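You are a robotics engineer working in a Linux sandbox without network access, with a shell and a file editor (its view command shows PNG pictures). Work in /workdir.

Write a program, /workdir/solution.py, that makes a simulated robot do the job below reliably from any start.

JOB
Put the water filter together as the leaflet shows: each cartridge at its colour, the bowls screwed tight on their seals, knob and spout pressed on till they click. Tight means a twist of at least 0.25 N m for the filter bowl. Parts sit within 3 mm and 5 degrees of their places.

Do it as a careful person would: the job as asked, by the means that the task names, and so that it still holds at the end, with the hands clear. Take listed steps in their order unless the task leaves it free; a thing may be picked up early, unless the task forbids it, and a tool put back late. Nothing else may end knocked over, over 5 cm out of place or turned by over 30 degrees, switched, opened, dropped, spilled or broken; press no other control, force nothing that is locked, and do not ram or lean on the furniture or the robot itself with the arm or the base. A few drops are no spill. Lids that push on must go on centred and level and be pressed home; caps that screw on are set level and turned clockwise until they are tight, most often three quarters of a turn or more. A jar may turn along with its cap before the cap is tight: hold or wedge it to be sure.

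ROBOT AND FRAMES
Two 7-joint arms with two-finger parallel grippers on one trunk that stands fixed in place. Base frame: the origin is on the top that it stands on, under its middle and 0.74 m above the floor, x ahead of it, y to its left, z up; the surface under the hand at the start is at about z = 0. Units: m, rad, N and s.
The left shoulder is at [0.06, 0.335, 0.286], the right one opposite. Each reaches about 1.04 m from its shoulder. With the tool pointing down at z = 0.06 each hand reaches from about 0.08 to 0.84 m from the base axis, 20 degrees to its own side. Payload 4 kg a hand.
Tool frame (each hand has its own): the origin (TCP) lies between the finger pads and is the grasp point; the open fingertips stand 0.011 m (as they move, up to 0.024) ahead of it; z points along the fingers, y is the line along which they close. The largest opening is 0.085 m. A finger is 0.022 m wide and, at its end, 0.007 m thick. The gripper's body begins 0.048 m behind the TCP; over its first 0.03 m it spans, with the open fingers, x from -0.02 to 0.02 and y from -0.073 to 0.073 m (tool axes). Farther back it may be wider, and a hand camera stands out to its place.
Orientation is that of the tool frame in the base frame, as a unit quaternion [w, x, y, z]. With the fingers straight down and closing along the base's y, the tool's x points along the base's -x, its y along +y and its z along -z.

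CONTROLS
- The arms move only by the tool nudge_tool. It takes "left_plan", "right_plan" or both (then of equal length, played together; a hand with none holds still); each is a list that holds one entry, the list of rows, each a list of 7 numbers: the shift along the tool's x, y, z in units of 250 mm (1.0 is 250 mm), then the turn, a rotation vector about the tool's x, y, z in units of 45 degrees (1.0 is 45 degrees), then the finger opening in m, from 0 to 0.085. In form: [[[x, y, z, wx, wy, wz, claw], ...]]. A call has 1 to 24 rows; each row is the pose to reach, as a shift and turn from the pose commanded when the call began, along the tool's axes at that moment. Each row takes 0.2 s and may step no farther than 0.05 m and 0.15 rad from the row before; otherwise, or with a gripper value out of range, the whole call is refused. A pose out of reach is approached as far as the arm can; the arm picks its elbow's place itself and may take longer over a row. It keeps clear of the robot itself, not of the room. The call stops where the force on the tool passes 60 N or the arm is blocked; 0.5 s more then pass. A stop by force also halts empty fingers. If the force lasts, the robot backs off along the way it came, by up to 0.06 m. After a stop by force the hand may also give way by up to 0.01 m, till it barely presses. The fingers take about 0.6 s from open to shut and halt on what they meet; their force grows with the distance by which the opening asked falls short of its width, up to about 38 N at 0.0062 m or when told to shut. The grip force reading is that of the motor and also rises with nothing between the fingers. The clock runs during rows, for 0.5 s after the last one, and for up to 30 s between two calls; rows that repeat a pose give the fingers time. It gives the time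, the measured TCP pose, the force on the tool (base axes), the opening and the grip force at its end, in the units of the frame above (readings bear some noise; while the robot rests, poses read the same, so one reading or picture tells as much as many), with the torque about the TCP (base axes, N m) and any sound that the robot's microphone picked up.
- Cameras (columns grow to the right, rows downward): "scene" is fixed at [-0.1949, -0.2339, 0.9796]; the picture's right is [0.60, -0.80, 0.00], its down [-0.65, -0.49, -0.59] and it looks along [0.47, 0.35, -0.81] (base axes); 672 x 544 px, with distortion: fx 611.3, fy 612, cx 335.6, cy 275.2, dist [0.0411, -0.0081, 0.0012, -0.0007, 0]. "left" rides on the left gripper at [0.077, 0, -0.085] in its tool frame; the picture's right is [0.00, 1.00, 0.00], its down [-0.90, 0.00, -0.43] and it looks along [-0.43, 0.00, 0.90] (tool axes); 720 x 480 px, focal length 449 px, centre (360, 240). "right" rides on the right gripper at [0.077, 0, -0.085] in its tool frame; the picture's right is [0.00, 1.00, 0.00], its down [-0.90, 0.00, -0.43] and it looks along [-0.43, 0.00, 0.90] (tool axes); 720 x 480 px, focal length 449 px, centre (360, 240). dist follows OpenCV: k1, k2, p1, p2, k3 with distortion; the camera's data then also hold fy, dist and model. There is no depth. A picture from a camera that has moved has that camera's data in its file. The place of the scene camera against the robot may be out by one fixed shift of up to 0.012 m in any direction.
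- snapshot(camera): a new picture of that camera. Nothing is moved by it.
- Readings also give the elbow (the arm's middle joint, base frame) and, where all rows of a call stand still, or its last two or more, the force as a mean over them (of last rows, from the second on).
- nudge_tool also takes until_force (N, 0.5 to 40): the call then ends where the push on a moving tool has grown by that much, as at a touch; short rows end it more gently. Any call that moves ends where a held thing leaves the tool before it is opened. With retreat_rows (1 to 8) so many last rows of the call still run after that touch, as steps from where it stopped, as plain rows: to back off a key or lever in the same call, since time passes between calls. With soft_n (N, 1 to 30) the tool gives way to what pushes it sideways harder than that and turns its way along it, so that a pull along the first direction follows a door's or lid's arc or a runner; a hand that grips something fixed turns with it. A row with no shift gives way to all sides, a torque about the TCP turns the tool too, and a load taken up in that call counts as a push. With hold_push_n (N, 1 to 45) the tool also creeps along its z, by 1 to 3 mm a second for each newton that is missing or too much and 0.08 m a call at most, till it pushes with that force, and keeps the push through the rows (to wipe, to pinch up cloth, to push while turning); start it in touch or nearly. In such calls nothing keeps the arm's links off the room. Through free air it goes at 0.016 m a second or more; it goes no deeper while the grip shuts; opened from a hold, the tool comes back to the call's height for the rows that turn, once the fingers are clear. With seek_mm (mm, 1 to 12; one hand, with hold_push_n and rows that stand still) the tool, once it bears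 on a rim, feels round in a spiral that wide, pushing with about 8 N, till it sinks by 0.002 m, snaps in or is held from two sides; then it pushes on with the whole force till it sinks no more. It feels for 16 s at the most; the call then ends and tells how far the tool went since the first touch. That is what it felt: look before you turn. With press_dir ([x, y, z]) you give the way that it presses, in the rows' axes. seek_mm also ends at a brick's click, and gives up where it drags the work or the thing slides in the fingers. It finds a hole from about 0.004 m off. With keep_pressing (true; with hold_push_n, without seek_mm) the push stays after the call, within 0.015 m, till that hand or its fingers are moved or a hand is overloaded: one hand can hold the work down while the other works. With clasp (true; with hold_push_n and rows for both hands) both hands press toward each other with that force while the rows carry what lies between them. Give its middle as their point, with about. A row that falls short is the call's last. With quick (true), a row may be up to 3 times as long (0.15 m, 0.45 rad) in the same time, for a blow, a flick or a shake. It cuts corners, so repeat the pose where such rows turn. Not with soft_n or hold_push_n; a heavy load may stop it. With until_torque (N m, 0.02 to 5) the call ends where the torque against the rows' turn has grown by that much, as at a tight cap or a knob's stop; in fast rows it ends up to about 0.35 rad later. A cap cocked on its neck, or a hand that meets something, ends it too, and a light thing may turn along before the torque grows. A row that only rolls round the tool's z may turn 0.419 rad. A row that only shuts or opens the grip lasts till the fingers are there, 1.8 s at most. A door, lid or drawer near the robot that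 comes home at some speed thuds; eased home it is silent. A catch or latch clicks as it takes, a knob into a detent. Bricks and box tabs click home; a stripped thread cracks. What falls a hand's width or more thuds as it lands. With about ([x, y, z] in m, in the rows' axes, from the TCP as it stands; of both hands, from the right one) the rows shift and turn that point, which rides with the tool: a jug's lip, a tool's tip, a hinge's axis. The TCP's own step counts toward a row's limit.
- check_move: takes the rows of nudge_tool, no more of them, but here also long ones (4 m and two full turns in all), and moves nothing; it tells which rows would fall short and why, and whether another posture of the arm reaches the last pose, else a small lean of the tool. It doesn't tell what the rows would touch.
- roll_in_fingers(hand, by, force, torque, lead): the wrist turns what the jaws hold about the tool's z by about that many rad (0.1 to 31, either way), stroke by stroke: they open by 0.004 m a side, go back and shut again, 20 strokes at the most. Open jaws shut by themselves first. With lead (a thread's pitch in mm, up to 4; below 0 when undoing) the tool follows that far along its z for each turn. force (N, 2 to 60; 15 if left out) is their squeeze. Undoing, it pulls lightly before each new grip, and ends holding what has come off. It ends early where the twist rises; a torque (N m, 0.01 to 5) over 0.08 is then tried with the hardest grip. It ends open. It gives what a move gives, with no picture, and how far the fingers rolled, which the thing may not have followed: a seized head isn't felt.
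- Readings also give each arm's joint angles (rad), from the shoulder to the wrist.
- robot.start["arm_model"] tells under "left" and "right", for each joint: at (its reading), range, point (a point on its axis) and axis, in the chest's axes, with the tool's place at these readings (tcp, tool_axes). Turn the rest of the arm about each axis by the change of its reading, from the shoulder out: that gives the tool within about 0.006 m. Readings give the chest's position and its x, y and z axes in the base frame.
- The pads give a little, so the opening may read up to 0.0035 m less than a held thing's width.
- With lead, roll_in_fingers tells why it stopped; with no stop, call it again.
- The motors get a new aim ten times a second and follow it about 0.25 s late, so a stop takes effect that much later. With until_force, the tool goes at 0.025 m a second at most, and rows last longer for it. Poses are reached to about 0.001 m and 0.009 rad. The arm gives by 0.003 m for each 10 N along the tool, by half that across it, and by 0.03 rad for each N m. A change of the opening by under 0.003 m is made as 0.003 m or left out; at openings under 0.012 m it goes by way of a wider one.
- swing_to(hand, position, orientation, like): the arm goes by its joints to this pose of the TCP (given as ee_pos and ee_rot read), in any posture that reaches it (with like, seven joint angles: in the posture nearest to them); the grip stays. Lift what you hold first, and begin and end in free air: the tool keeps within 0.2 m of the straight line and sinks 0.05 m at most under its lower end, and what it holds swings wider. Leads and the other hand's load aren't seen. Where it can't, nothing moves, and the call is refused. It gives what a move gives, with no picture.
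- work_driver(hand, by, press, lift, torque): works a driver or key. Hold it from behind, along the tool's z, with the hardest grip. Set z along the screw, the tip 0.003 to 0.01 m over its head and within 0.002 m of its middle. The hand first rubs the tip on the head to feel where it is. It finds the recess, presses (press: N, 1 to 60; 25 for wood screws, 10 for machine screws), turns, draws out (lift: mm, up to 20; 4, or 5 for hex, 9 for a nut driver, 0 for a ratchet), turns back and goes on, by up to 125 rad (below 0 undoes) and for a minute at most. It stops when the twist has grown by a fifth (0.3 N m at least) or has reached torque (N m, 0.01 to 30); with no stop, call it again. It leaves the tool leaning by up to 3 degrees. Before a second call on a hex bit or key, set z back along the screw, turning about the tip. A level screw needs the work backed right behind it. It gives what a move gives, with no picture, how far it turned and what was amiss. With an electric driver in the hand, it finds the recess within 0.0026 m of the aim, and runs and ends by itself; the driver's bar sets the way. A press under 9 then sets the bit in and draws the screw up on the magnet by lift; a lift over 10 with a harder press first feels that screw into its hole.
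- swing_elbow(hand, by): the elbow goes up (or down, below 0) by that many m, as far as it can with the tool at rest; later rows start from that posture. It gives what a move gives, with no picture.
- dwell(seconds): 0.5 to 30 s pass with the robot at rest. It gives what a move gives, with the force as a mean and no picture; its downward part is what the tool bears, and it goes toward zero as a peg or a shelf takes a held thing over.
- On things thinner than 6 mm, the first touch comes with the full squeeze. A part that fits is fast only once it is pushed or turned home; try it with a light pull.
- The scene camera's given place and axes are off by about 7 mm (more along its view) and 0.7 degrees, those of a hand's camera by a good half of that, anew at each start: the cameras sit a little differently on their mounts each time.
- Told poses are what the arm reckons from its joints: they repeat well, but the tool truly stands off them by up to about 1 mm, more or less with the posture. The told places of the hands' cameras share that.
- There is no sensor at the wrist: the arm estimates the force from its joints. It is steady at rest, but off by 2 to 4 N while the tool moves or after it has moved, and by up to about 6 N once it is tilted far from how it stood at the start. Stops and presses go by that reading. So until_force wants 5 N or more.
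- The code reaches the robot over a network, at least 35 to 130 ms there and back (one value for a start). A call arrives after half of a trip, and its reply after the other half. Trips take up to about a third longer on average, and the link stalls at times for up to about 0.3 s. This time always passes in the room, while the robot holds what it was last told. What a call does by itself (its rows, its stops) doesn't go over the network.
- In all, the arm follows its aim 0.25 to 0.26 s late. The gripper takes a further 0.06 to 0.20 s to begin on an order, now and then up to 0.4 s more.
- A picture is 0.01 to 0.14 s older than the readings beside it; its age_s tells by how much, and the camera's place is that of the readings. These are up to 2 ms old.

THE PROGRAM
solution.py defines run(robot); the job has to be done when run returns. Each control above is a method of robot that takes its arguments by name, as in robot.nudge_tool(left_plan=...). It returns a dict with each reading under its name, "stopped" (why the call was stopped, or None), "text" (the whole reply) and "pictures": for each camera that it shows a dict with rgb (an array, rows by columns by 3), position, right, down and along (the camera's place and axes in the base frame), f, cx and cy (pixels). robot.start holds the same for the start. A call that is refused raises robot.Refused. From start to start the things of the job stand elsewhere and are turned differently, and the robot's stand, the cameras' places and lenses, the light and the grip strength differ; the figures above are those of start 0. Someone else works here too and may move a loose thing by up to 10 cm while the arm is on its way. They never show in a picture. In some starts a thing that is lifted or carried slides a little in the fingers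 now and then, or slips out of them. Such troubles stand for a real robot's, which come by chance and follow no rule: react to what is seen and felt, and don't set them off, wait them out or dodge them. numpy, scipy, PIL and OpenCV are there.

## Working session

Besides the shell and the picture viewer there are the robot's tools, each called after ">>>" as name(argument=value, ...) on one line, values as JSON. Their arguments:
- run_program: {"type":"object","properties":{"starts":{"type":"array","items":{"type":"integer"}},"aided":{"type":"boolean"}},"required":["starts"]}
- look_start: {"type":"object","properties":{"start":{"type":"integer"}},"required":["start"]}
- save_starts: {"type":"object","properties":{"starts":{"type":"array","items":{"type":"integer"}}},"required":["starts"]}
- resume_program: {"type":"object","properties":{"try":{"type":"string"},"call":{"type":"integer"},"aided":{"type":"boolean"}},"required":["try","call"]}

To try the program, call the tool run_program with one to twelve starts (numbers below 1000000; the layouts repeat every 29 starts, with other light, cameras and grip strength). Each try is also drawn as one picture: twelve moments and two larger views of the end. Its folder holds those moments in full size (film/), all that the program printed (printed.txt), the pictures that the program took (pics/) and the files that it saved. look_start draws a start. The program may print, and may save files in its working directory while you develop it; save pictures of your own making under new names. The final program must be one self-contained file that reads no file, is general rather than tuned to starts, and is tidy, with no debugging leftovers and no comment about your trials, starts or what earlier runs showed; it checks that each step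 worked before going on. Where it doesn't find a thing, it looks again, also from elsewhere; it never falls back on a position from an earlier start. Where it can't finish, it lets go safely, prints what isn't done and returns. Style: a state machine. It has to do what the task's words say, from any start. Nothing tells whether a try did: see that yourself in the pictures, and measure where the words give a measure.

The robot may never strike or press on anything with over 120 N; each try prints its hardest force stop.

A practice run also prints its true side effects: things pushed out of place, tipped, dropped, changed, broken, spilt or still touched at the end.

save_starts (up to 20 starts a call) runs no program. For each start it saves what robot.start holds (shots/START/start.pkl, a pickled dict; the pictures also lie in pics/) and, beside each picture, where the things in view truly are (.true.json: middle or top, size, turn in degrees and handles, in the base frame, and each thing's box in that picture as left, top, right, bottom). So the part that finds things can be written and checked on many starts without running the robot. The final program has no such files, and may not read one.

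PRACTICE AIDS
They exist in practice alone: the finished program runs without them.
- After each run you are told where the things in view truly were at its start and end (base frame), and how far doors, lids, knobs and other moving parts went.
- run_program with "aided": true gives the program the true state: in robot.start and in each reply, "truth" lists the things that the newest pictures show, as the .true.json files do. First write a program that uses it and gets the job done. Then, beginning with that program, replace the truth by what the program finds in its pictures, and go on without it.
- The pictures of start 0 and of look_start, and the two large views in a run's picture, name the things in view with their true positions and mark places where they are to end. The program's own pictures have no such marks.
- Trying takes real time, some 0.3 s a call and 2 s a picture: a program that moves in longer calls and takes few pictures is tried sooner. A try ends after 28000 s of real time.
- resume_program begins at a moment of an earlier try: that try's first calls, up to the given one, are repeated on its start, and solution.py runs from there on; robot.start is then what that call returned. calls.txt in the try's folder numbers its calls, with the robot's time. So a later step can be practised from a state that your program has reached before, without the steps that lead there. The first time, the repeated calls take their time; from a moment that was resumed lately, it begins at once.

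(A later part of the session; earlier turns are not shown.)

```bash
cd /workdir && cat src/00_head* src/10_geometry* src/20_arm*
```

```text
"""Puts the water filter together: seals, cartridges, bowls, knob and spout, in the leaflet's order."""

import itertools
import math

import cv2
import numpy as np
from scipy.ndimage import map_coordinates
from scipy.optimize import least_squares
from scipy.spatial.transform import Rotation

# ---------------------------------------------------------------- geometry
# Poses are 4 x 4 matrices. Every helper takes stacks of its arguments too.

UP = np.array([0.0, 0.0, 1.0])
DOWNWARD = np.diag([-1.0, 1.0, -1.0])
HANDS = ("left", "right")


class Setback(Exception):
    """A step did not work as planned; the job looks again and goes on."""


class Slip(Setback):
    """The held part has left the hand."""


def ramp(value, low, high):
    return np.clip((value - low) / (high - low), 0.0, 1.0)


def norm(v):
    return np.linalg.norm(v, axis=-1)


def unit(v):
    v = np.asarray(v, float)
    return v / np.maximum(norm(v), 1e-12)[..., None]


def wrap(angle):
    return (angle + np.pi) % (2 * np.pi) - np.pi


def turn(vector):
    vector = np.asarray(vector, float)
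    flat = Rotation.from_rotvec(vector.reshape(-1, 3)).as_matrix()
    return flat.reshape(vector.shape[:-1] + (3, 3))


def turn_vector(matrix):
    flat = Rotation.from_matrix(matrix.reshape(-1, 3, 3)).as_rotvec()
    return flat.reshape(matrix.shape[:-2] + (3,))


def spin(angle):
    return turn(np.multiply.outer(angle, UP))


def lean(angle):
    return turn(np.multiply.outer(angle, [0.0, 1.0, 0.0]))


def least_turn(a, b):
    """The smallest rotation vector that takes direction a to direction b."""
    cross = np.cross(a, b)
    angle = np.arctan2(norm(cross), np.sum(a * b, axis=-1))
    return unit(cross + [0.0, 1e-11, 0.0]) * angle[..., None]


def pose(position=(0.0, 0.0, 0.0), axes=np.eye(3)):
    position, axes = np.asarray(position, float), np.asarray(axes, float)
    shape = np.broadcast_shapes(position.shape[:-1], axes.shape[:-2])
    out = np.zeros(shape + (4, 4))
    out[..., :3, :3], out[..., :3, 3], out[..., 3, 3] = axes, position, 1.0
    return out


def along(position, direction):
    """A pose whose z axis points in the direction."""
    return pose(position, turn(least_turn(UP, unit(direction))))


def origin(frame):
    return frame[..., :3, 3]


def axis(frame, index=2):
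    return frame[..., :3, index]


def heading(vector):
    return np.arctan2(vector[..., 1], vector[..., 0])


def slant(frame):
    """The angle between a frame's z axis and straight up."""
    return np.arccos(np.clip(frame[..., 2, 2], -1.0, 1.0))


def shifted(frame, shift):
    return pose(origin(frame) + shift, frame[..., :3, :3])


def raised(frame, height):
    return shifted(frame, np.multiply.outer(height, UP))


def carry(frame, points):
    """Points given in a frame, in the frame's parent."""
    points = np.asarray(points, float)
    if points.ndim == 1:
        return frame[..., :3, :3] @ points + origin(frame)
    return points @ np.swapaxes(frame[..., :3, :3], -1, -2) + origin(frame)[..., None, :]


def inverse(frame):
    return np.linalg.inv(frame)


def between(a, b, share):
    """Poses on the straight way from a to b."""
    share = np.asarray(share, float)[..., None]
    twist = turn_vector(np.swapaxes(a[..., :3, :3], -1, -2) @ b[..., :3, :3])
    return pose(origin(a) + share * (origin(b) - origin(a)), a[..., :3, :3] @ turn(share * twist))


def apart(a, b):
    """The distance and the angle between two poses."""
    relative = inverse(a) @ b
    return norm(origin(relative)), norm(turn_vector(relative[..., :3, :3]))


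class Rod:
    """A solid cylinder."""

    def __init__(self, a, b, radius):
        a, b = np.asarray(a, float), np.asarray(b, float)
        self.middle, self.axis, self.half, self.radius = (a + b) / 2, unit(b - a), norm(b - a) / 2, radius
        self.bound = math.hypot(self.half, radius)

    def distance(self, points):
        offset = points - self.middle
        height = offset @ self.axis
        side = np.sqrt(np.maximum(np.einsum("...i,...i", offset, offset) - height ** 2, 0.0)) - self.radius
        end = np.abs(height) - self.half
        return np.hypot(np.maximum(side, 0.0), np.maximum(end, 0.0)) + np.minimum(np.maximum(side, end), 0.0)

    def corners(self):
        ring = self.radius * axis(spin(np.arange(16) * np.pi / 8), 0)
        return carry(along(self.middle, self.axis), np.vstack([ring - self.half * UP, ring + self.half * UP]))


class Block:
    """A solid box between two corners given in a frame."""

    def __init__(self, frame, low, high):
        low, high = np.asarray(low, float), np.asarray(high, float)
        self.middle, self.axes, self.half = carry(frame, (low + high) / 2), frame[:3, :3], (high - low) / 2
        self.bound = norm(self.half)

    def distance(self, points):
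        over = np.abs((points - self.middle) @ self.axes) - self.half
        return norm(np.maximum(over, 0.0)) + np.minimum(over.max(axis=-1), 0.0)

    def corners(self):
        return self.middle + (np.array(list(itertools.product((-1, 1), repeat=3))) * self.half) @ self.axes.T


def clearance(centres, radii, solids, care=0.06):
    """The least gap between sets of balls (..., n, 3) and the solids, counted up to care."""
    flat = centres.reshape(-1, 3)
    sizes = np.broadcast_to(radii, centres.shape[:-1]).ravel()
    gap = np.full(len(flat), care)
    square = np.einsum("ij,ij->i", flat, flat)
    for solid in solids:
        reach = solid.bound + care + sizes
        near = np.flatnonzero(square - 2 * flat @ solid.middle + solid.middle @ solid.middle < reach * reach)
        gap[near] = np.minimum(gap[near], solid.distance(flat[near]) - sizes[near])
    return gap.reshape(centres.shape[:-1]).min(axis=-1, initial=care)


# ---------------------------------------------------------------- the arms

FULL_OPENING = 0.085
NO_LOAD = np.zeros((0, 4))
WRIST_BACK = 0.3095
CAMERA_MOUNT = pose([0.0768, 0.0, -0.0845], lean(-math.asin(0.43)) @ spin(np.pi / 2))
MAST = [Rod([0, 0, 0], [0, 0, 0.05], 0.052), Block(pose(), [-0.12, -0.03, 0.0], [0.05, 0.03, 0.13]),
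        Rod([-0.01, 0, 0.1], [-0.01, 0, 1.1], 0.035)]


def fingertip(opening):
    """How far the fingertips stand ahead of the TCP."""
    side = max(opening / 2 - 0.0049, 0.0)
    return min(math.sqrt(0.0571 ** 2 - side ** 2) - 0.032, 0.024)


def hand_balls(opening):
    """Balls (x, y, z, radius) that fill the hand and the wrist; those of the fingertips come first."""
    tip, half = fingertip(opening), opening / 2
    pairs = [(x, half + 0.0035, tip - back, 0.0037) for x in (-0.008, 0.008) for back in (0.0037, 0.014)]
    pairs += [(x, half + 0.007, tip - 0.027, 0.007) for x in (-0.005, 0.005)]
    pairs += [(0.0, half + 0.013, tip - 0.045, 0.016), (0.0, 0.033 + opening / 4, -0.062, 0.021),
              (0.0, 0.018, -0.069, 0.021), (0.0, 0.04, -0.095, 0.024), (0.052, 0.022, -0.17, 0.03)]
    balls = [(x, sign * y, z, r) for x, y, z, r in pairs for sign in (-1, 1)]
    balls += [(0.085, 0.0, -0.1, 0.028), (0.0, 0.0, -0.115, 0.042)]
    balls += [(0.0, 0.0, -back, 0.048) for back in (0.155, 0.205, 0.255, WRIST_BACK)]
    return np.array(balls)


class Chain:
    """The kinematics of one arm, for many postures at once."""

    def __init__(self, model, chest):
        self.rest = np.array(model["at"])
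        self.low, self.high = np.array(model["range"]).T
        self.points = carry(chest, model["point"])
        self.axes = unit(np.array(model["axis"]) @ chest[:3, :3].T)
        self.tool = chest @ pose(model["tcp"], np.array(model["tool_axes"]).T)
        self.shoulder = np.append(self.points[0, :2], self.points[1, 2])
        self.cross = np.swapaxes(np.cross(self.axes[:, None], np.eye(3)), 1, 2)

    def forward(self, joints):
        """The tool's poses, and the joints' points and axes."""
        change = joints - self.rest
        sines, cosines = np.sin(change)[..., None, None], np.cos(change)[..., None, None]
        turns = np.eye(3) + sines * self.cross + (1 - cosines) * (self.cross @ self.cross)
        points, axes = np.empty((2, len(joints), 7, 3))
        rotation, shift = np.eye(3), np.zeros(3)
        for j in range(7):
            points[:, j], axes[:, j] = rotation @ self.points[j] + shift, rotation @ self.axes[j]
            rotation = rotation @ turns[:, j]
            shift = points[:, j] - rotation @ self.points[j]
        return pose(shift, rotation) @ self.tool, points, axes

    def step(self, joints, goals, damping, pull=None):
        """One least-motion step toward the goals, and the error before it."""
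        tool, points, axes = self.forward(joints)
        twist = turn_vector(goals[:, :3, :3] @ np.swapaxes(tool[:, :3, :3], 1, 2))
        error = np.concatenate([origin(goals) - origin(tool), 0.3 * twist], axis=1)
        moves = np.concatenate([np.cross(axes, origin(tool)[:, None] - points), 0.3 * axes], axis=2)
        free = np.zeros_like(joints) if pull is None else pull
        wanted = error - np.einsum("kj,kji->ki", free, moves)
        gram = np.swapaxes(moves, 1, 2) @ moves + damping ** 2 * np.eye(6)
        change = free + (moves @ np.linalg.solve(gram, wanted[..., None]))[..., 0]
        return joints + change / np.maximum(np.abs(change).max(axis=1, keepdims=True) / 0.5, 1.0), norm(error)

    def solve(self, goals):
        """Elbow-up postures for tool poses, and the room left to their joints (negative out of reach)."""
        wrist = origin(goals) - WRIST_BACK * axis(goals)
        joints = np.tile([0.0, 0.4, 0.0, 1.7, 0.0, 1.0, 0.0], (len(goals), 1))
        joints[:, 0] = heading(wrist - self.shoulder) * np.sign(self.axes[0, 2])
        for count in range(26):
            tool, _, axes = self.forward(joints)
            upright = turn(least_turn(axis(tool), axis(goals)))
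            roll = turn_vector(goals[:, :3, :3] @ np.swapaxes(upright @ tool[:, :3, :3], 1, 2))
            sense = np.sum(axes[:, 6] * axis(tool), axis=1)
            joints[:, 6] = wrap(joints[:, 6] + sense * np.sum(roll * axis(goals), axis=1))
            pull = -0.5 * joints * np.eye(7)[2] if count < 20 else None
            joints, error = self.step(joints, goals, 0.03 if count < 12 else 0.008, pull)
        return joints, np.where(error < 0.001, self.room(joints), -1.0)

    def follow(self, joints, paths):
        """The postures that the arm takes along paths (k, n, 4, 4), and how far it falls short."""
        joints = np.broadcast_to(joints, (len(paths), 7))
        postures, short = np.empty(paths.shape[:2] + (7,)), np.empty(paths.shape[:2])
        for i in range(paths.shape[1]):
            for _ in range(3):
                joints, short[:, i] = self.step(joints, paths[:, i], 0.004)
                if short[:, i].max() < 0.0015:
                    break
            postures[:, i] = joints
        return postures, short

    def room(self, joints):
        """How far, in rad, postures are from the nearest end of a joint or from a stretched arm."""
        ends = np.minimum(joints - self.low, self.high - joints).min(axis=-1)
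        return np.minimum(ends, (joints[..., 3] - 0.15) / 2)

    def link_balls(self, joints):
        """The centres of balls that fill the upper arm and the forearm."""
        points = self.forward(joints.reshape(-1, 7))[1]
        shares = np.linspace(0.25, 1.0, 5)[:, None]
        links = [points[:, a, None] + shares * (points[:, b, None] - points[:, a, None]) for a, b in ((1, 3), (3, 5))]
        return np.concatenate(links, axis=1).reshape(joints.shape[:-1] + (10, 3))

    def pedestal(self):
        return Rod(self.shoulder * [1, 1, 0], self.shoulder + 0.05 * UP, 0.052)

    def solids(self, joints):
        tool, points, _ = (part[0] for part in self.forward(joints[None]))
        return [self.pedestal(), Rod(points[1], points[3] + 0.05 * unit(points[3] - points[1]), 0.058),
                Rod(points[3], points[5] + 0.04 * unit(points[5] - points[3]), 0.055),
                Rod(points[5], carry(tool, [0, 0, -0.15]), 0.05),
                Block(tool, [-0.04, -0.075, -0.2], [0.11, 0.075, 0.02])]

    def arcs(self, start, goal, long_roll, progress):
        """Poses from start to goal whose wrist circles the shoulder, rolling the short or the long way."""
        wrists = [origin(end) - WRIST_BACK * axis(end) - self.shoulder for end in (start, goal)]
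        bearings, radii = [heading(w) for w in wrists], [norm(w[:2]) for w in wrists]
        first, last = (spin(-bearing) @ end[:3, :3] for bearing, end in zip(bearings, (start, goal)))
        swing = least_turn(first[:, 2], last[:, 2])
        roll = turn_vector((turn(swing) @ first).T @ last)[2]
        roll -= long_roll * math.copysign(2 * np.pi, roll)
        bearing = bearings[0] + progress * wrap(bearings[1] - bearings[0])
        axes = spin(bearing) @ turn(np.multiply.outer(progress, swing)) @ first @ spin(progress * roll)
        radius = radii[0] + progress * (radii[1] - radii[0])
        places = self.shoulder + radius[..., None] * axis(spin(bearing), 0) + WRIST_BACK * axis(axes)
        places[..., 2] = start[2, 3] + progress * (goal[2, 3] - start[2, 3])
        return pose(places, axes)


class Arm:
    """One arm of the robot: its readings and its moves."""

    def __init__(self, rig, name):
        start = rig.reading
        self.rig, self.name = rig, name
        self.chain = Chain(start["arm_model"][name], pose(start["chest position"], np.array(start["chest axes"]).T))
        self.opening = FULL_OPENING
        self.load = NO_LOAD
        self.lens = pose()
        self.parked = False

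    def read(self, quantity):
        return np.array(self.rig.reading[f"{self.name}_{quantity}"], float)

    @property
    def tool(self):
        return pose(self.read("ee_pos"), Rotation.from_quat(np.roll(self.read("ee_rot"), -1)).as_matrix())

    @property
    def joints(self):
        return self.read("joint angles")

    @property
    def width(self):
        return float(self.read("grip_width"))

    @property
    def squeeze(self):
        return float(self.read("finger_force"))

    @property
    def other(self):
        return self.rig.arms[HANDS[1 - HANDS.index(self.name)]]

    def rows(self, poses):
        relative = inverse(self.tool) @ poses
        twists = turn_vector(relative[:, :3, :3])
        for i in range(1, len(twists)):
            around = twists[i] - 2 * np.pi * unit(twists[i])
            if norm(around - twists[i - 1]) < norm(twists[i] - twists[i - 1]):
                twists[i] = around
        table = np.column_stack([origin(relative) / 0.25, twists / (np.pi / 4), np.full(len(poses), self.opening)])
        return {f"{self.name}_plan": [table.tolist()]}

    def command(self, control, **arguments):
        try:
            reply = getattr(self.rig.robot, control)(**arguments)
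        except self.rig.robot.Refused as refusal:
            raise Setback(f"{control} was refused: {refusal}") from None
        if "left_ee_pos" in reply:
            self.rig.reading = reply
        self.rig.clicks += any(sound in str(reply.get("heard")) for sound in ("snap", "click"))
        if len(self.load) and "left the tool" in str(reply.get("stopped")):
            self.load = NO_LOAD
            raise Slip(f"the part slipped out of the {self.name} hand")
        return reply

    def snapshot(self):
        return View(self.command("snapshot", camera=self.name)["pictures"][self.name], self)

    def nudge(self, poses, **options):
        return self.command("nudge_tool", **self.rows(poses), **options)

    def grip(self, opening, rows=1):
        self.opening = float(np.clip(opening, 0.0, FULL_OPENING))
        return self.nudge(np.tile(self.tool, (rows, 1, 1)))

    def play(self, path, step=0.045, twist=0.135, **options):
        """Goes along a path in even rows; returns the reply of the last call."""
        path = np.concatenate([self.tool[None], path])
        lengths, angles = apart(path[:-1], path[1:])
        clock = np.append(0.0, np.cumsum(np.maximum(np.maximum(lengths / step, angles / twist), 1e-6)))
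        count = math.ceil(clock[-1])
        where = np.interp(np.arange(1, count + 1) * clock[-1] / count, clock, np.arange(len(path)))
        index = np.minimum(where.astype(int), len(path) - 2)
        poses = between(path[index], path[index + 1], where - index)
        for chunk in np.array_split(poses, math.ceil(count / 22)):
            reply = self.nudge(chunk, **options)
            if reply["stopped"] or "out of reach" in reply["text"]:
                break
        return reply

    def slide(self, goal, step=0.03, **options):
        return self.play(goal[None], step, 0.1, **options)

    def glide(self, goal):
        """Goes straight to a pose in free air, unless it is there."""
        if apart(self.tool, goal)[0] > 0.003:
            self.arrive(self.slide(goal, 0.04), goal, 0.012)

    def settle(self, goal):
        """Goes straight to a pose and takes up what is left over."""
        for _ in range(3):
            self.arrive(self.slide(goal), goal, 0.012)
            distance, angle = apart(self.tool, goal)
            if distance < 0.0006 and angle < 0.006:
                break

    def feel(self, goal, force=6):
        """Goes slowly toward a pose until it touches something; returns how far short of the pose it ends."""
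        reply = self.slide(goal, 0.004, until_force=force)
        if not reply["stopped"]:
            self.arrive(reply, goal)
        return float(apart(self.tool, goal)[0])

    def arrive(self, reply, goal, slack=0.006):
        if reply["stopped"]:
            raise Setback(f"the {self.name} hand was stopped: {reply['stopped']}")
        distance, angle = apart(self.tool, goal)
        if distance > slack or angle > 0.04:
            raise Setback(f"the {self.name} hand fell short by {distance:.3f} m and {angle:.2f} rad")

    def hand_gap(self, tools, solids, opening=None, load=None):
        """The gap that the hand and its load keep to the solids and to the robot's fixed parts."""
        balls = np.vstack([hand_balls(self.opening if opening is None else opening),
                           self.load if load is None else load])
        fixed = MAST + [arm.chain.pedestal() for arm in self.rig.arms.values()]
        return clearance(carry(tools, balls[:, :3]), balls[:, 3], solids + fixed)

    def link_gap(self, postures, solids):
        return clearance(self.chain.link_balls(postures), 0.055, solids + MAST + [self.other.chain.pedestal()])

    def passable(self, path):
        """Whether the robot itself expects to get along the path."""
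        picks = np.unique(np.linspace(0, len(path) - 1, 22).round().astype(int))
        return "fall short" not in self.command("check_move", **self.rows(path[picks]))["text"]

    def feasible(self, joints, paths, solids):
        """The postures along paths (k, n, 4, 4) from a posture, and which of them the arm can take."""
        postures, short = self.chain.follow(joints, paths)
        good = (short < 0.002) & (self.chain.room(postures) > min(0.04, np.min(self.chain.room(joints)) - 0.02))
        good &= self.link_gap(postures, solids) > min(0.005, np.min(self.link_gap(joints, solids)) - 0.002)
        good[:, 1:] &= np.abs(np.diff(postures, axis=1)).max(axis=2) < 0.6
        return postures, good

    def routes(self, start, joints, goal, solids):
        """Yields clear paths of the tool from start to goal with their last postures, the lowest first."""
        clock = np.linspace(0.0, 1.0, 36)
        hump = np.clip(np.minimum(clock, 1 - clock) / 0.2, 0.0, 1.0)
        progress = np.array([np.clip((clock - a) / (1 - a - b), 0.0, 1.0)
                             for a, b in ((0, 0), (0.2, 0), (0, 0.2), (0.2, 0.2))])
        flat = np.concatenate([self.chain.arcs(start, goal, long_roll, progress) for long_roll in (0, 1)])
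        ends = self.hand_gap(np.stack([start, goal]), solids) - 0.002
        away = [norm(origin(flat) - origin(end)) for end in (start, goal)]
        for climb in (0.0, 0.03, 0.06, 0.1, 0.15, 0.21, 0.28, 0.36):
            rise = hump * np.maximum(min(start[2, 3], goal[2, 3]) + climb - flat[..., 2, 3], 0.0)
            if climb and not rise.any():
                continue
            paths = raised(flat, rise)
            needed = np.minimum(0.022, np.minimum(*(end + 0.15 * np.maximum(far, rise - 0.08)
                                                    for end, far in zip(ends, away))))
            paths = paths[(self.hand_gap(paths, solids) >= needed).all(axis=1)]
            if len(paths):
                postures, good = self.feasible(joints, paths, solids)
                effort = np.abs(np.diff(postures, axis=1)).sum(axis=(1, 2))
                for k in sorted(np.flatnonzero(good.all(axis=1)), key=lambda k: effort[k])[:2]:
                    yield paths[k], postures[k, -1]

    def swing_way(self, start, joints, goal, solids):
        """How far to rise before and to sink after a clear swing of the joints, and the posture between; or None."""
        rises = np.array([0.0, 0.02, 0.04, 0.07, 0.1, 0.14, 0.18, 0.23, 0.28])
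        upright, room = self.chain.solve(goal[None])
        columns = raised(np.stack([start, goal])[:, None], rises)
        postures, good = self.feasible(np.stack([joints, upright[0]]), columns, solids)
        gaps = self.hand_gap(columns, solids)
        good = np.cumprod(good & (gaps > np.minimum(gaps[:, :1], 0.01) - 0.002), axis=1) * (gaps > 0.03)
        pairs = sorted(itertools.product(np.flatnonzero(good[0]), np.flatnonzero(good[1])), key=sum)
        for i, j in pairs if room[0] > 0 else ():
            between_joints = np.linspace(postures[0, i], postures[1, j], 30)
            if (self.hand_gap(self.chain.forward(between_joints)[0], solids).min() > 0.03
                    and self.link_gap(between_joints, solids).min() > 0.015):
                return rises[i], rises[j], postures[1, j]
        return None

    def has_way(self, start, goal, solids):
        """Whether the arm, standing upright at start, would get to the goal."""
        joints = self.chain.solve(start[None])[0][0]
        return bool(self.swing_way(start, joints, goal, solids) or next(self.routes(start, joints, goal, solids), None))

    def swing(self, posture, goal):
        """Goes by the joints, in legs short enough to keep to the even way between the two postures."""
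        legs = np.linspace(self.joints, posture, math.ceil(np.abs(posture - self.joints)[:6].max()) + 1)[1:]
        for joints, tool in zip(legs, [*self.chain.forward(legs)[0][:-1], goal]):
            turning = np.roll(Rotation.from_matrix(tool[:3, :3]).as_quat(), 1)
            self.arrive(self.command("swing_to", hand=self.name, position=origin(tool).tolist(),
                                     orientation=turning.tolist(), like=joints.tolist()), tool, 0.012)

    def travel(self, goal, solids):
        """Takes the hand to a pose through free air; False if there is no way.

        Along a path of the tool the elbow drifts sideways; where it would go too far, the arm swings instead.
        """
        solids = solids + self.other.chain.solids(self.other.joints)
        routes = list(itertools.islice(self.routes(self.tool, self.joints, goal, solids), 2))
        for drift in (0.7, np.inf):
            for path, posture in routes:
                if abs(posture[2]) < drift and self.passable(path):
                    self.parked = False
                    self.arrive(self.play(path), goal, 0.012)
                    return True
            if drift < np.inf and (way := self.swing_way(self.tool, self.joints, goal, solids)):
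                rise, sink, posture = way
                self.parked = False
                self.glide(raised(self.tool, rise))
                self.swing(posture, raised(goal, sink))
                self.glide(goal)
                return True
        return False

    def strain(self, tools, solids, opening, load=NO_LOAD, margin=0.002):
        """The cost of holding each row of poses (k, n, 4, 4), endless where it can't be done, and the first postures."""
        cost, postures = np.full(len(tools), np.inf), np.zeros((len(tools), 7))
        wrists = norm(origin(tools) - WRIST_BACK * axis(tools) - self.chain.shoulder)
        able = np.flatnonzero(((wrists > 0.24) & (wrists < 0.74)).all(axis=1))
        gap = self.hand_gap(tools[able], solids, opening, load).min(axis=1)
        able, gap = able[gap > margin], gap[gap > margin]
        if len(able):
            joints, room = self.chain.solve(tools[able, 0])
            rest, short = self.chain.follow(joints, tools[able])
            room = np.minimum(room, np.where(short.max(axis=1) < 0.002, self.chain.room(rest).min(axis=1), -1.0))
            links = self.link_gap(rest, solids).min(axis=1)
            price = 3 * ramp(gap, 0.016, 0.0) + 2 * ramp(room, 0.35, 0.0) + ramp(links, 0.04, 0.0)
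            cost[able], postures[able] = np.where((room > 0.045) & (links > 0.008), price, np.inf), joints
        return cost, postures


class Rig:
    """The robot with its latest reading."""

    def __init__(self, robot):
        self.robot, self.reading, self.clicks = robot, robot.start, 0
        self.arms = {name: Arm(self, name) for name in HANDS}
```

```bash
cd /workdir && cat src/30_views* src/32_outlines* src/40_things*
```

```text
# ---------------------------------------------------------------- pictures

def sample(image, pixels):
    """The picture's values at any stack of pixels; zero outside."""
    flat = np.clip(pixels.reshape(-1, 2), -9.0, 9999.0).astype(np.float32)
    grid = np.resize(flat, (len(flat) // 512 + 1, 512, 2))
    values = cv2.remap(image, grid, None, cv2.INTER_LINEAR)
    return values.reshape((-1,) + image.shape[2:])[:len(flat)].reshape(pixels.shape[:-1] + image.shape[2:])


def finger_hulls(opening):
    """Corner points, in the tool's frame, of the fingers and the links that carry them."""
    tip, half = fingertip(opening), opening / 2
    pad = [(0.0115, half + out, tip - back) for out in (-0.001, 0.0085) for back in (-0.001, 0.04)]
    back = [(0.0135, half + out, tip - back) for out, back in ((0.0, 0.036), (0.009, 0.012), (0.024, 0.04), (0.0, 0.05))]
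    link = [(0.02, half + 0.026, tip - 0.036), (0.02, half - 0.004, tip - 0.036), (0.02, 0.005, -0.062),
            (0.02, 0.075, -0.055)]
    return [np.array([(a * x, b * y, z) for x, y, z in hull for a in (-1, 1)])
            for hull in (pad, back, link) for b in (-1, 1)]


def colour_layers(rgb):
    """Brightness and greyness against the table's wood, and for each colour how far each pixel has it (0 to 1)."""
    red, green, blue = np.moveaxis(np.log(rgb), 2, 0)
    tints = np.dstack([red - blue, red + blue - 2 * green, (red + green + blue) / 3])
    wooden = (tints[::4, ::4, 0] > 0.38) & (np.abs(tints[::4, ::4, 1]) < 0.2)
    wood = np.median(tints[::4, ::4][wooden], axis=0) if wooden.sum() > 200 else np.float32([0.57, 0.0, 4.6])
    neutral = float(np.clip(wood[0] - 0.4, 0.1, 0.3))
    cold, purple, light = (wood[0] - tints[..., 0]) / (wood[0] - neutral), *np.moveaxis(tints[..., 1:] - wood[1:], 2, 0)
    pigment = (1 - cold) * np.exp(light)
    layers = {"red": ramp(purple, 0.15, 0.45) * ramp(-cold, 0.0, 0.3),
              "green": ramp(-purple, 0.2, 0.6) * ramp(green - red, -0.05, 0.1)}
    layers["blue"] = ramp(blue - red, 0.1, 0.35) * (1 - layers["green"])
    plain = 1 - np.max(list(layers.values()), axis=0)
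    layers["grey"] = plain * ramp(cold, 0.2, 0.55) * ramp(pigment, 0.6, 0.35)
    layers["bright"] = ramp(light, -1.2, 1.2)
    return light, cold, layers


class View:
    """One picture of a hand's camera."""

    def __init__(self, picture, arm):
        axes = Rotation.from_matrix(np.array([picture[key] for key in ("right", "down", "along")]).T).as_matrix()
        self.told, self.arm, self.tool, self.opening = pose(picture["position"], axes), arm, arm.tool, arm.width
        self.focal, self.centre = picture["f"], np.array([picture["cx"], picture["cy"]]) - 0.5
        self.robot = MAST + [arm.chain.pedestal()] + arm.other.chain.solids(arm.other.joints)
        self.rgb = cv2.GaussianBlur(picture["rgb"].astype(np.float32), (0, 0), 0.7)
        self.light, self.cold, self.layers = colour_layers(cv2.GaussianBlur(self.rgb, (0, 0), 0.7) + 6)

    @property
    def camera(self):
        return self.told @ self.arm.lens

    def pixels(self, seen):
        """The pixels of points given in the camera's frame."""
        return seen[..., :2] / np.maximum(seen[..., 2:], 0.005) * self.focal + self.centre

    def project(self, points):
        return self.pixels(carry(inverse(self.camera), points))

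    def at_height(self, pixels, height):
        """The points at that height that the pixels show."""
        rays = np.column_stack([(pixels - self.centre) / self.focal, np.ones(len(pixels))]) @ self.camera[:3, :3].T
        return origin(self.camera) + rays * (height - self.camera[2, 3]) / np.minimum(rays[:, 2:], -0.05)

    def clear(self, solids=()):
        """One where neither the robot nor any of the solids is in the picture, else zero."""
        mask = np.ones(self.light.shape, np.float32)
        hulls = [carry(self.tool, hull) for hull in finger_hulls(self.opening)]
        for hull in hulls + [solid.corners() for solid in self.robot + list(solids)]:
            seen = carry(inverse(self.camera), hull)
            front, behind = seen[seen[:, 2] > 0.01], seen[seen[:, 2] <= 0.01]
            shares = (front[:, None, 2:] - 0.01) / (front[:, None, 2:] - behind[:, 2:])
            seen = np.vstack([front, (front[:, None] + shares * (behind - front[:, None])).reshape(-1, 3)])
            if len(seen):
                cv2.fillConvexPoly(mask, cv2.convexHull(np.clip(self.pixels(seen), -3e4, 3e4).astype(np.int32)), 0.0)
        return cv2.erode(mask, np.ones((7, 7), np.uint8), borderValue=0.0)

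    def shows(self, points, margin):
        """Which of the points are in the picture with that much around them."""
        room = cv2.distanceTransform(self.clear().astype(np.uint8), cv2.DIST_L2, 3)
        return sample(room, self.project(points)) * norm(points - origin(self.camera)) > margin * self.focal

# ---------------------------------------------------------------- outlines
# An outline, seen from eyes (k, 1, 3) given in its own frame, returns its points, their outward directions and the
# stretch of outline that each stands for, which is nil where the point is hidden.

class Turned:
    """A body turned about z. Its profile lists (radius, height) with the material on the left."""

    def __init__(self, profile, count=40, creases=(), only=None, place=(0.0, 0.0, 0.0)):
        self.profile, self.place = np.array(profile, float), np.array(place, float)
        steps = np.diff(self.profile, axis=0)
        self.normals = unit(steps[:, ::-1] * [1, -1])
        self.radial = axis(spin((np.arange(count) + 0.5) * 2 * np.pi / count), 0)
        convex = np.sum(self.normals[:-1] * steps[1:], axis=1) < 0
        self.rims = [(i + 1, convex[i], i + 1 in creases) for i in range(len(convex)) if only is None or i + 1 in only]
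        counts = np.round(norm(steps) / self.profile[:, 0].max() * count / 8).astype(int)
        self.walls = [(i, n) for i, n in enumerate(counts) if n and abs(self.normals[i, 0]) > 0.5 and only is None]

    def __call__(self, eyes):
        eyes, pieces = eyes - self.place, []
        for i, convex, crease in self.rims:
            points = self.profile[i, 0] * self.radial + self.profile[i, 1] * UP
            faces = [across * self.radial + upward * UP for across, upward in self.normals[i - 1:i + 1]]
            first, second = (np.sum(face * (eyes - points), axis=-1) > 0 for face in faces)
            shown = (first ^ second) & convex | first & second & crease
            stretch = np.cross(UP, self.radial) * 2 * np.pi * self.profile[i, 0] / len(points)
            pieces.append((points, sum(faces), stretch * shown[..., None]))
        for i, count in self.walls:
            step, (across, upward) = (self.profile[i + 1] - self.profile[i]) / count, self.normals[i]
            radii, heights = (self.profile[i] + np.outer(np.arange(count) + 0.5, step)).T[..., None]
            cosine = (self.profile[i] @ self.normals[i] - upward * eyes[..., 2]) / (across * norm(eyes[..., :2]) + 1e-12)
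            for side in (-1, 1):
                angle = heading(eyes) + side * np.arccos(np.clip(cosine, -1, 1))
                radial = np.stack([np.cos(angle), np.sin(angle), 0 * angle], axis=-1)
                stretch = (step[0] * radial + step[1] * UP) * (np.abs(cosine) < 1)[..., None]
                pieces.append((radii * radial + heights * UP, radial * across, stretch))
        points, outward, stretch = joined(pieces)
        return points + self.place, outward, stretch


class Tube:
    """A bent tube along a line of points."""

    def __init__(self, line, radius):
        self.middles, self.steps, self.radius = (line[1:] + line[:-1]) / 2, np.diff(line, axis=0), radius

    def __call__(self, eyes):
        across = unit(np.cross(self.steps, self.middles - eyes))
        return joined([(self.middles + side * self.radius * across, side * across, self.steps) for side in (-1, 1)])


class Border:
    """The straight edges of a flat face, given by its corners."""

    def __init__(self, corners, spacing=0.012, sides=None):
        corners, pieces = np.array(corners, float), []
        for i in range(len(corners)) if sides is None else sides:
            edge = corners[(i + 1) % len(corners)] - corners[i]
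            count = math.ceil(norm(edge) / spacing)
            points = corners[i] + np.outer((np.arange(count) + 0.5) / count, edge)
            pieces.append((points[None], corners[i] + edge / 2 - corners.mean(axis=0), edge / count))
        self.piece = joined(pieces)

    def __call__(self, eyes):
        return joined([(self.piece[0] + 0 * eyes, *self.piece[1:])])


def joined(pieces):
    return tuple(np.concatenate(arrays, axis=1) for arrays in zip(*(np.broadcast_arrays(*piece) for piece in pieces)))


def cylinder(radius, length, count=40, **options):
    return Turned([(0.0, 0.0), (radius, 0.0), (radius, length), (0.0, length)], count, **options)


def rectangle(low, high, height, **options):
    return Border([(low[0], low[1], height), (high[0], low[1], height), (high[0], high[1], height),
                   (low[0], high[1], height)], **options)


def trace(view, outlines, frames):
    """Outlines at frames (k, 4, 4) in a view: their points, and those points' pixels, normals and lengths."""
    relative = inverse(view.camera) @ frames
    points, outward, stretch = joined([outline(origin(inverse(relative))[:, None]) for outline in outlines])
    seen, rotation = carry(relative, points), np.swapaxes(relative[:, :3, :3], 1, 2)
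    plane = np.cross(stretch @ rotation, seen)
    plane *= np.sign(np.sum(plane * (outward @ rotation), axis=-1))[..., None]
    lengths = norm(plane[..., :2]) * view.focal / np.maximum(seen[..., 2], 0.005) ** 2 * (seen[..., 2] > 0.02)
    return points, view.pixels(seen), unit(plane[..., :2]), lengths


def contrast(view, clear, layer, outlines, frames, gap):
    """How much of each outline has the colour inside and not outside, and how much of it is in sight, as shares."""
    _, pixels, normals, lengths = trace(view, outlines, frames)
    step = normals * np.maximum(gap * view.focal / norm(origin(frames) - origin(view.camera)), 1.5)[:, None, None]
    shown = lengths * sample(clear, pixels + step) / np.maximum(lengths.sum(axis=1, keepdims=True), 1e-9)
    match = sample(view.layers[layer], pixels - step) * (1 - sample(view.layers[layer], pixels + step))
    return (shown * match).sum(axis=1), shown.sum(axis=1)


def edges(view, clear, layer, outlines, frame, reach):
    """The picture's edges within reach (pixels) of an outline: those of a colour's layer, or without one, any."""
    points, pixels, normals, lengths = (item[0] for item in trace(view, outlines, frame[None]))
    shown = (lengths > 0.05) & (sample(clear, pixels) > 0.99)
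    points, pixels, normals, lengths = points[shown], pixels[shown], normals[shown], lengths[shown]
    offsets = np.arange(-reach - 1.0, reach + 1.25, 0.5)
    beside = np.multiply.outer([-1.0, 0.0, 1.0], normals[:, ::-1] * [1, -1])
    places = (pixels + beside)[:, :, None] + offsets[:, None] * normals[:, None]
    lines = sample(view.layers[layer] if layer else view.rgb, places).mean(axis=0)
    drop = lines[:, :-2] - lines[:, 2:]
    strength = drop / 0.06 if layer else norm(drop) / (1.5 + 0.035 * lines[:, 1:-1].mean(axis=2))
    before, here, after = strength[:, :-2], strength[:, 1:-1], strength[:, 2:]
    merit = np.where((here >= before) & (here > after) & (here > 1), here / (1 + (offsets[2:-2] / reach) ** 2), 0.0)
    best = (np.arange(len(points)), merit.argmax(axis=1))
    between_samples = 0.25 * (before - after)[best] / np.minimum((before - 2 * here + after)[best], -1e-6)
    found = pixels + (offsets[2:-2][best[1]] + np.clip(between_samples, -0.25, 0.25))[:, None] * normals
    return points, found, normals, np.minimum(lengths, 6.0) / 6.0, merit[best] > 0


def moved(frame, change):
    """The frame shifted and turned by six numbers along its own axes."""
    return frame @ pose(change[:3], turn(change[3:]))


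def fit(views, stages, frame, play, solids=(), calibrate=False):
    """Lays outlines on the edges of views. Play says how far the frame may be off along and about its own axes.

    Each stage is outlines, a layer (or None) and a reach in m. Returns the frame and the share of the outline in
    sight that lies on an edge. With calibrate, the way the camera sits on its mount is fitted as well.
    """
    arm, clears = views[0].arm, [view.clear(solids) for view in views]
    play = np.append(play, [0.006] * 3 + [0.01] * 3 if calibrate else [0.0] * 6)
    basis, lens, state, share = np.diag(play)[:, play > 0], arm.lens, np.zeros(np.count_nonzero(play)), 0.0

    def placed(values):
        change = basis @ values
        arm.lens = moved(lens, change[6:])
        return moved(frame, change[:6])

    def misses(values):
        current = placed(values)
        return np.concatenate([np.sum((view.project(carry(current, points)) - found) * normals, axis=1)
                               for view, (points, found, normals, _, _) in zip(views, sightings)])

    for outlines, layer, reach in stages:
        current = placed(state)
        spans = [max(reach * view.focal / norm(origin(current) - origin(view.camera)), 2.0) for view in views]
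        sightings = [edges(view, clear, layer, outlines, current, span) for view, clear, span in zip(views, clears, spans)]
        weights, hits = (np.concatenate([sighting[i] for sighting in sightings]) for i in (3, 4))
        if hits.sum() < 8:
            return placed(0 * state), 0.0
        scale = np.repeat(spans, [len(sighting[0]) for sighting in sightings]) / 4
        for _ in range(5):
            miss = misses(state)
            slopes = np.column_stack([misses(state + 1e-3 * step) - miss for step in np.eye(len(state))]) / 1e-3
            trust = weights * hits / (scale ** 2 + miss ** 2)
            state = state - np.linalg.solve(slopes.T * trust @ slopes + np.eye(len(state)), slopes.T @ (trust * miss) + state)
        share = np.sum(weights * hits * (np.abs(misses(state)) < 2.5 * scale)) / weights.sum()
    return placed(state), share

# ---------------------------------------------------------------- the things
# The head's frame stands under its middle neck, x toward the tap end, y toward its back. The board's stands under
# its middle boss, x toward the spout's holder. A part's stands at the end that goes onto the head, z upward.

NECKS = [np.array([x, 0.0, 0.0]) for x in (-0.088, 0.0, 0.088)]
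STEM, SOCKET = np.array([0.175, -0.027, 0.0]), np.array([0.1751, 0.018, 0.0])
BOSSES, HOLDER = [np.array([x, 0.0, 0.0]) for x in (-0.08, 0.0, 0.08)], np.array([0.154, 0.0, 0.0])
DECK, BOARD_TOP, SHOULDER = 0.034, 0.008, 0.02
TABLE = Block(pose(), [-2.0, -2.0, -0.5], [2.0, 2.0, 0.0])


def disc(place, radius, height, count=32):
    return Turned([(radius, 0.0), (radius, height), (0.0, height)], count, creases=(1,), only=(1,), place=place)


def neck_rims(creases):
    return [Turned([(0.0222, 0.05), (0.0203, 0.05), (0.0203, DECK)], 48, creases, (1,), neck) for neck in NECKS]


HEAD_BODY = [rectangle((-0.134, -0.0475), (0.214, 0.0475), 0.025, spacing=0.025)]
HEAD_CIRCLES = neck_rims((1,)) + [disc(STEM, 0.012, 0.042), disc(SOCKET, 0.0106, 0.056)]
HEAD_STAGES = [(neck_rims(()), "bright", 0.012), (neck_rims(()), "bright", 0.006), (neck_rims((1,)), "bright", 0.003),
               (HEAD_CIRCLES, None, 0.0012), (HEAD_CIRCLES, None, 0.001)]
BOARD_EDGES = [rectangle((-0.118, -0.036), (0.182, 0.036), BOARD_TOP)]
LEAFLET_EDGES = [Border([(-0.21, 0, 0.265), (-0.21, -0.0965, 0), (0.21, -0.0965, 0), (0.21, 0, 0.265)], 0.03, (0, 1, 2))]


def post(frame, place, radius, height, foot=0.0):
    return Rod(carry(frame, place + foot * UP), carry(frame, place + height * UP), radius)


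def head_solids(head):
    return [Block(head, [-0.134, -0.0475, 0.0], [0.214, 0.0475, DECK]),
            Block(head, [-0.156, -0.012, 0.0], [0.236, 0.012, 0.007]),
            Rod(carry(head, [-0.104, 0.04, 0.017]), carry(head, [-0.104, 0.066, 0.017]), 0.007),
            post(head, STEM, 0.012, 0.042), post(head, STEM, 0.0035, 0.053), post(head, SOCKET, 0.0106, 0.056)
            ] + [post(head, neck, radius, height) for neck in NECKS for radius, height in ((0.0225, 0.05), (0.005, 0.06))]


def board_solids(board):
    return [Block(board, [-0.118, -0.036, 0.0], [0.182, 0.036, BOARD_TOP]), post(board, HOLDER, 0.01, 0.032)
            ] + [post(board, boss, *size) for boss in BOSSES for size in ((0.0256, SHOULDER), (0.0212, 0.025))]


def leaflet_solids(leaflet):
    """The two leaves of the folded card."""
    return [Block(leaflet @ pose([0.0, side * 0.0965, 0.0], turn([side * 0.349, 0.0, 0.0])),
                  [-0.215, -0.008, 0.0], [0.215, 0.008, 0.287]) for side in (-1, 1)]


class Kind:
    """A kind of part: its size, its looks and the ways it can rest on a flat top."""

    def __init__(self, name, layer, radius, length, outline, details=()):
        self.name, self.layer, self.radius, self.length = name, layer, radius, length
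        self.outline, self.details = list(outline), list(details) or list(outline)
        self.rough = [cylinder(radius, length, 12)]
        self.middle, self.gap = length / 2 * UP, 0.004
        self.core = np.outer(np.linspace(0.15, 0.85, 5), length * UP)
        self.rods = [(np.zeros(3), length * UP, radius)]
        self.rests = np.concatenate([pose(self.middle)[None], self.lying(12, np.pi)]) @ pose(-self.middle)
        self.stagings = np.concatenate([self.rests[:1], self.lying(6) @ pose(-self.middle)])

    def lying(self, count, sweep=2 * np.pi):
        """Poses of the part's middle as it lies on its side, x upward."""
        return pose(self.radius * UP, spin(np.arange(count) * sweep / count) @ lean(-np.pi / 2))

    def stages(self, reach):
        return [(self.outline, self.layer, reach), (self.outline, self.layer, max(reach / 2, 0.002)),
                (self.details, None, 0.002), (self.details, None, 0.001)]

    def solids(self, frame):
        return [Rod(carry(frame, a), carry(frame, b), radius) for a, b, radius in self.rods]

    def balls(self):
        """Balls that fill the part."""
        return np.array([[*point, radius] for a, b, radius in self.rods for point in
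                         np.linspace(a + 0.7 * radius * unit(b - a), b - 0.7 * radius * unit(b - a), 4)])


class SealKind(Kind):
    WALL = 0.0268

    def __init__(self):
        section = [(0.0244, 0.005), (0.0244, 0.0), (0.0293, 0.0), (0.0293, 0.005), (0.0244, 0.005), (0.0244, 0.0)]
        super().__init__("seal", "red", 0.0293, 0.005, [Turned(section, 48, only=(1, 2, 3, 4))])
        self.rough, self.gap = [Turned(section, 12, only=(1, 2, 3, 4))], 0.002
        corners = self.WALL * axis(spin(np.arange(13) * np.pi / 6), 0) + self.middle
        self.core, self.rods = corners[1:], [(a, b, 0.0026) for a, b in zip(corners, corners[1:])]
        tilts = np.concatenate([np.eye(3)[None], spin(np.arange(8) * np.pi / 4) @ lean(0.35)])
        self.rests = pose(self.middle, tilts) @ pose(-self.middle)
        self.stagings = self.rests[:1]

    def balls(self):
        return np.column_stack([self.core, np.full(len(self.core), 0.003)])


class SpoutKind(Kind):
    """The spout; its gooseneck reaches out along x."""

    def __init__(self):
        bend = np.linspace(0.0, np.pi, 13)
        line = np.vstack([np.outer(np.linspace(0.053, 0.116, 8, endpoint=False), UP),
                          np.column_stack([0.031 * (1 - np.cos(bend)), 0 * bend, 0.116 + 0.031 * np.sin(bend)]),
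                          [0.062, 0.0, 0.106]])
        boss = Turned([(0.0, 0.023), (0.0085, 0.023), (0.0085, 0.046), (0.004, 0.052)], 16)
        super().__init__("spout", "grey", 0.0085, 0.151, [Tube(line, 0.004), boss])
        self.rough, self.core, self.middle, self.gap = self.outline[:1], line[::3], line[7], 0.0025
        self.rods = [(np.zeros(3), 0.023 * UP, 0.004), (0.023 * UP, 0.051 * UP, 0.0085)]
        self.rods += [(line[a], line[b], 0.0045) for a, b in ((0, 8), (8, 11), (11, 14), (14, 17), (17, 21))]
        self.rests = np.concatenate([self.lying(48) @ pose([-0.004, 0, 0], spin(side * np.pi / 2))
                                     for side in (-1, 1)]) @ pose(-self.middle)
        self.stagings = self.rests[::8]

    def stages(self, reach):
        return [(self.outline, None, step) for step in (min(reach, 0.004), 0.003, 0.002, 0.001)]


def cartridge_kind(colour):
    """A cartridge is the same at both ends: a collar, and a bore with a bevel."""
    end = np.array([(0.0, 0.003), (0.0055, 0.003), (0.0085, 0.0), (0.017, 0.0), (0.018, 0.002)])
    profile = np.vstack([end, end[::-1] * [1, -1] + [0.0, 0.104]])
    outline = [Turned(profile, only=(3, 4, 5, 6)), Turned([(0.017, 0.008), (0.017, 0.096)])]
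    bores = Turned(profile, 24, creases=(1, 2, 7, 8), only=(1, 2, 7, 8))
    return Kind(f"{colour} cartridge", "green" if colour == "green" else "grey", 0.018, 0.104, outline, outline + [bores])


SEAL, SPOUT = SealKind(), SpoutKind()
CARTRIDGES = {colour: cartridge_kind(colour) for colour in ("white", "green", "black")}
KNOB_PROFILE = [(0.0, 0.0), (0.0135, 0.0), (0.0135, 0.023), (0.012, 0.025), (0.0, 0.025)]
KNOB = Kind("knob", "blue", 0.0137, 0.025, [Turned(KNOB_PROFILE)], [Turned(KNOB_PROFILE, creases=(1, 3))])
BOWL_PROFILE = [(0.0, 0.0), (0.0285, 0.0), (0.0285, 0.014), (0.027, 0.016), (0.027, 0.073), (0.028, 0.075),
                (0.028, 0.099), (0.022, 0.107), (0.0, 0.107)]
BOWL = Kind("bowl", "grey", 0.0285, 0.107, [cylinder(0.026, 0.107)], [Turned(BOWL_PROFILE, creases=(1,))])
```

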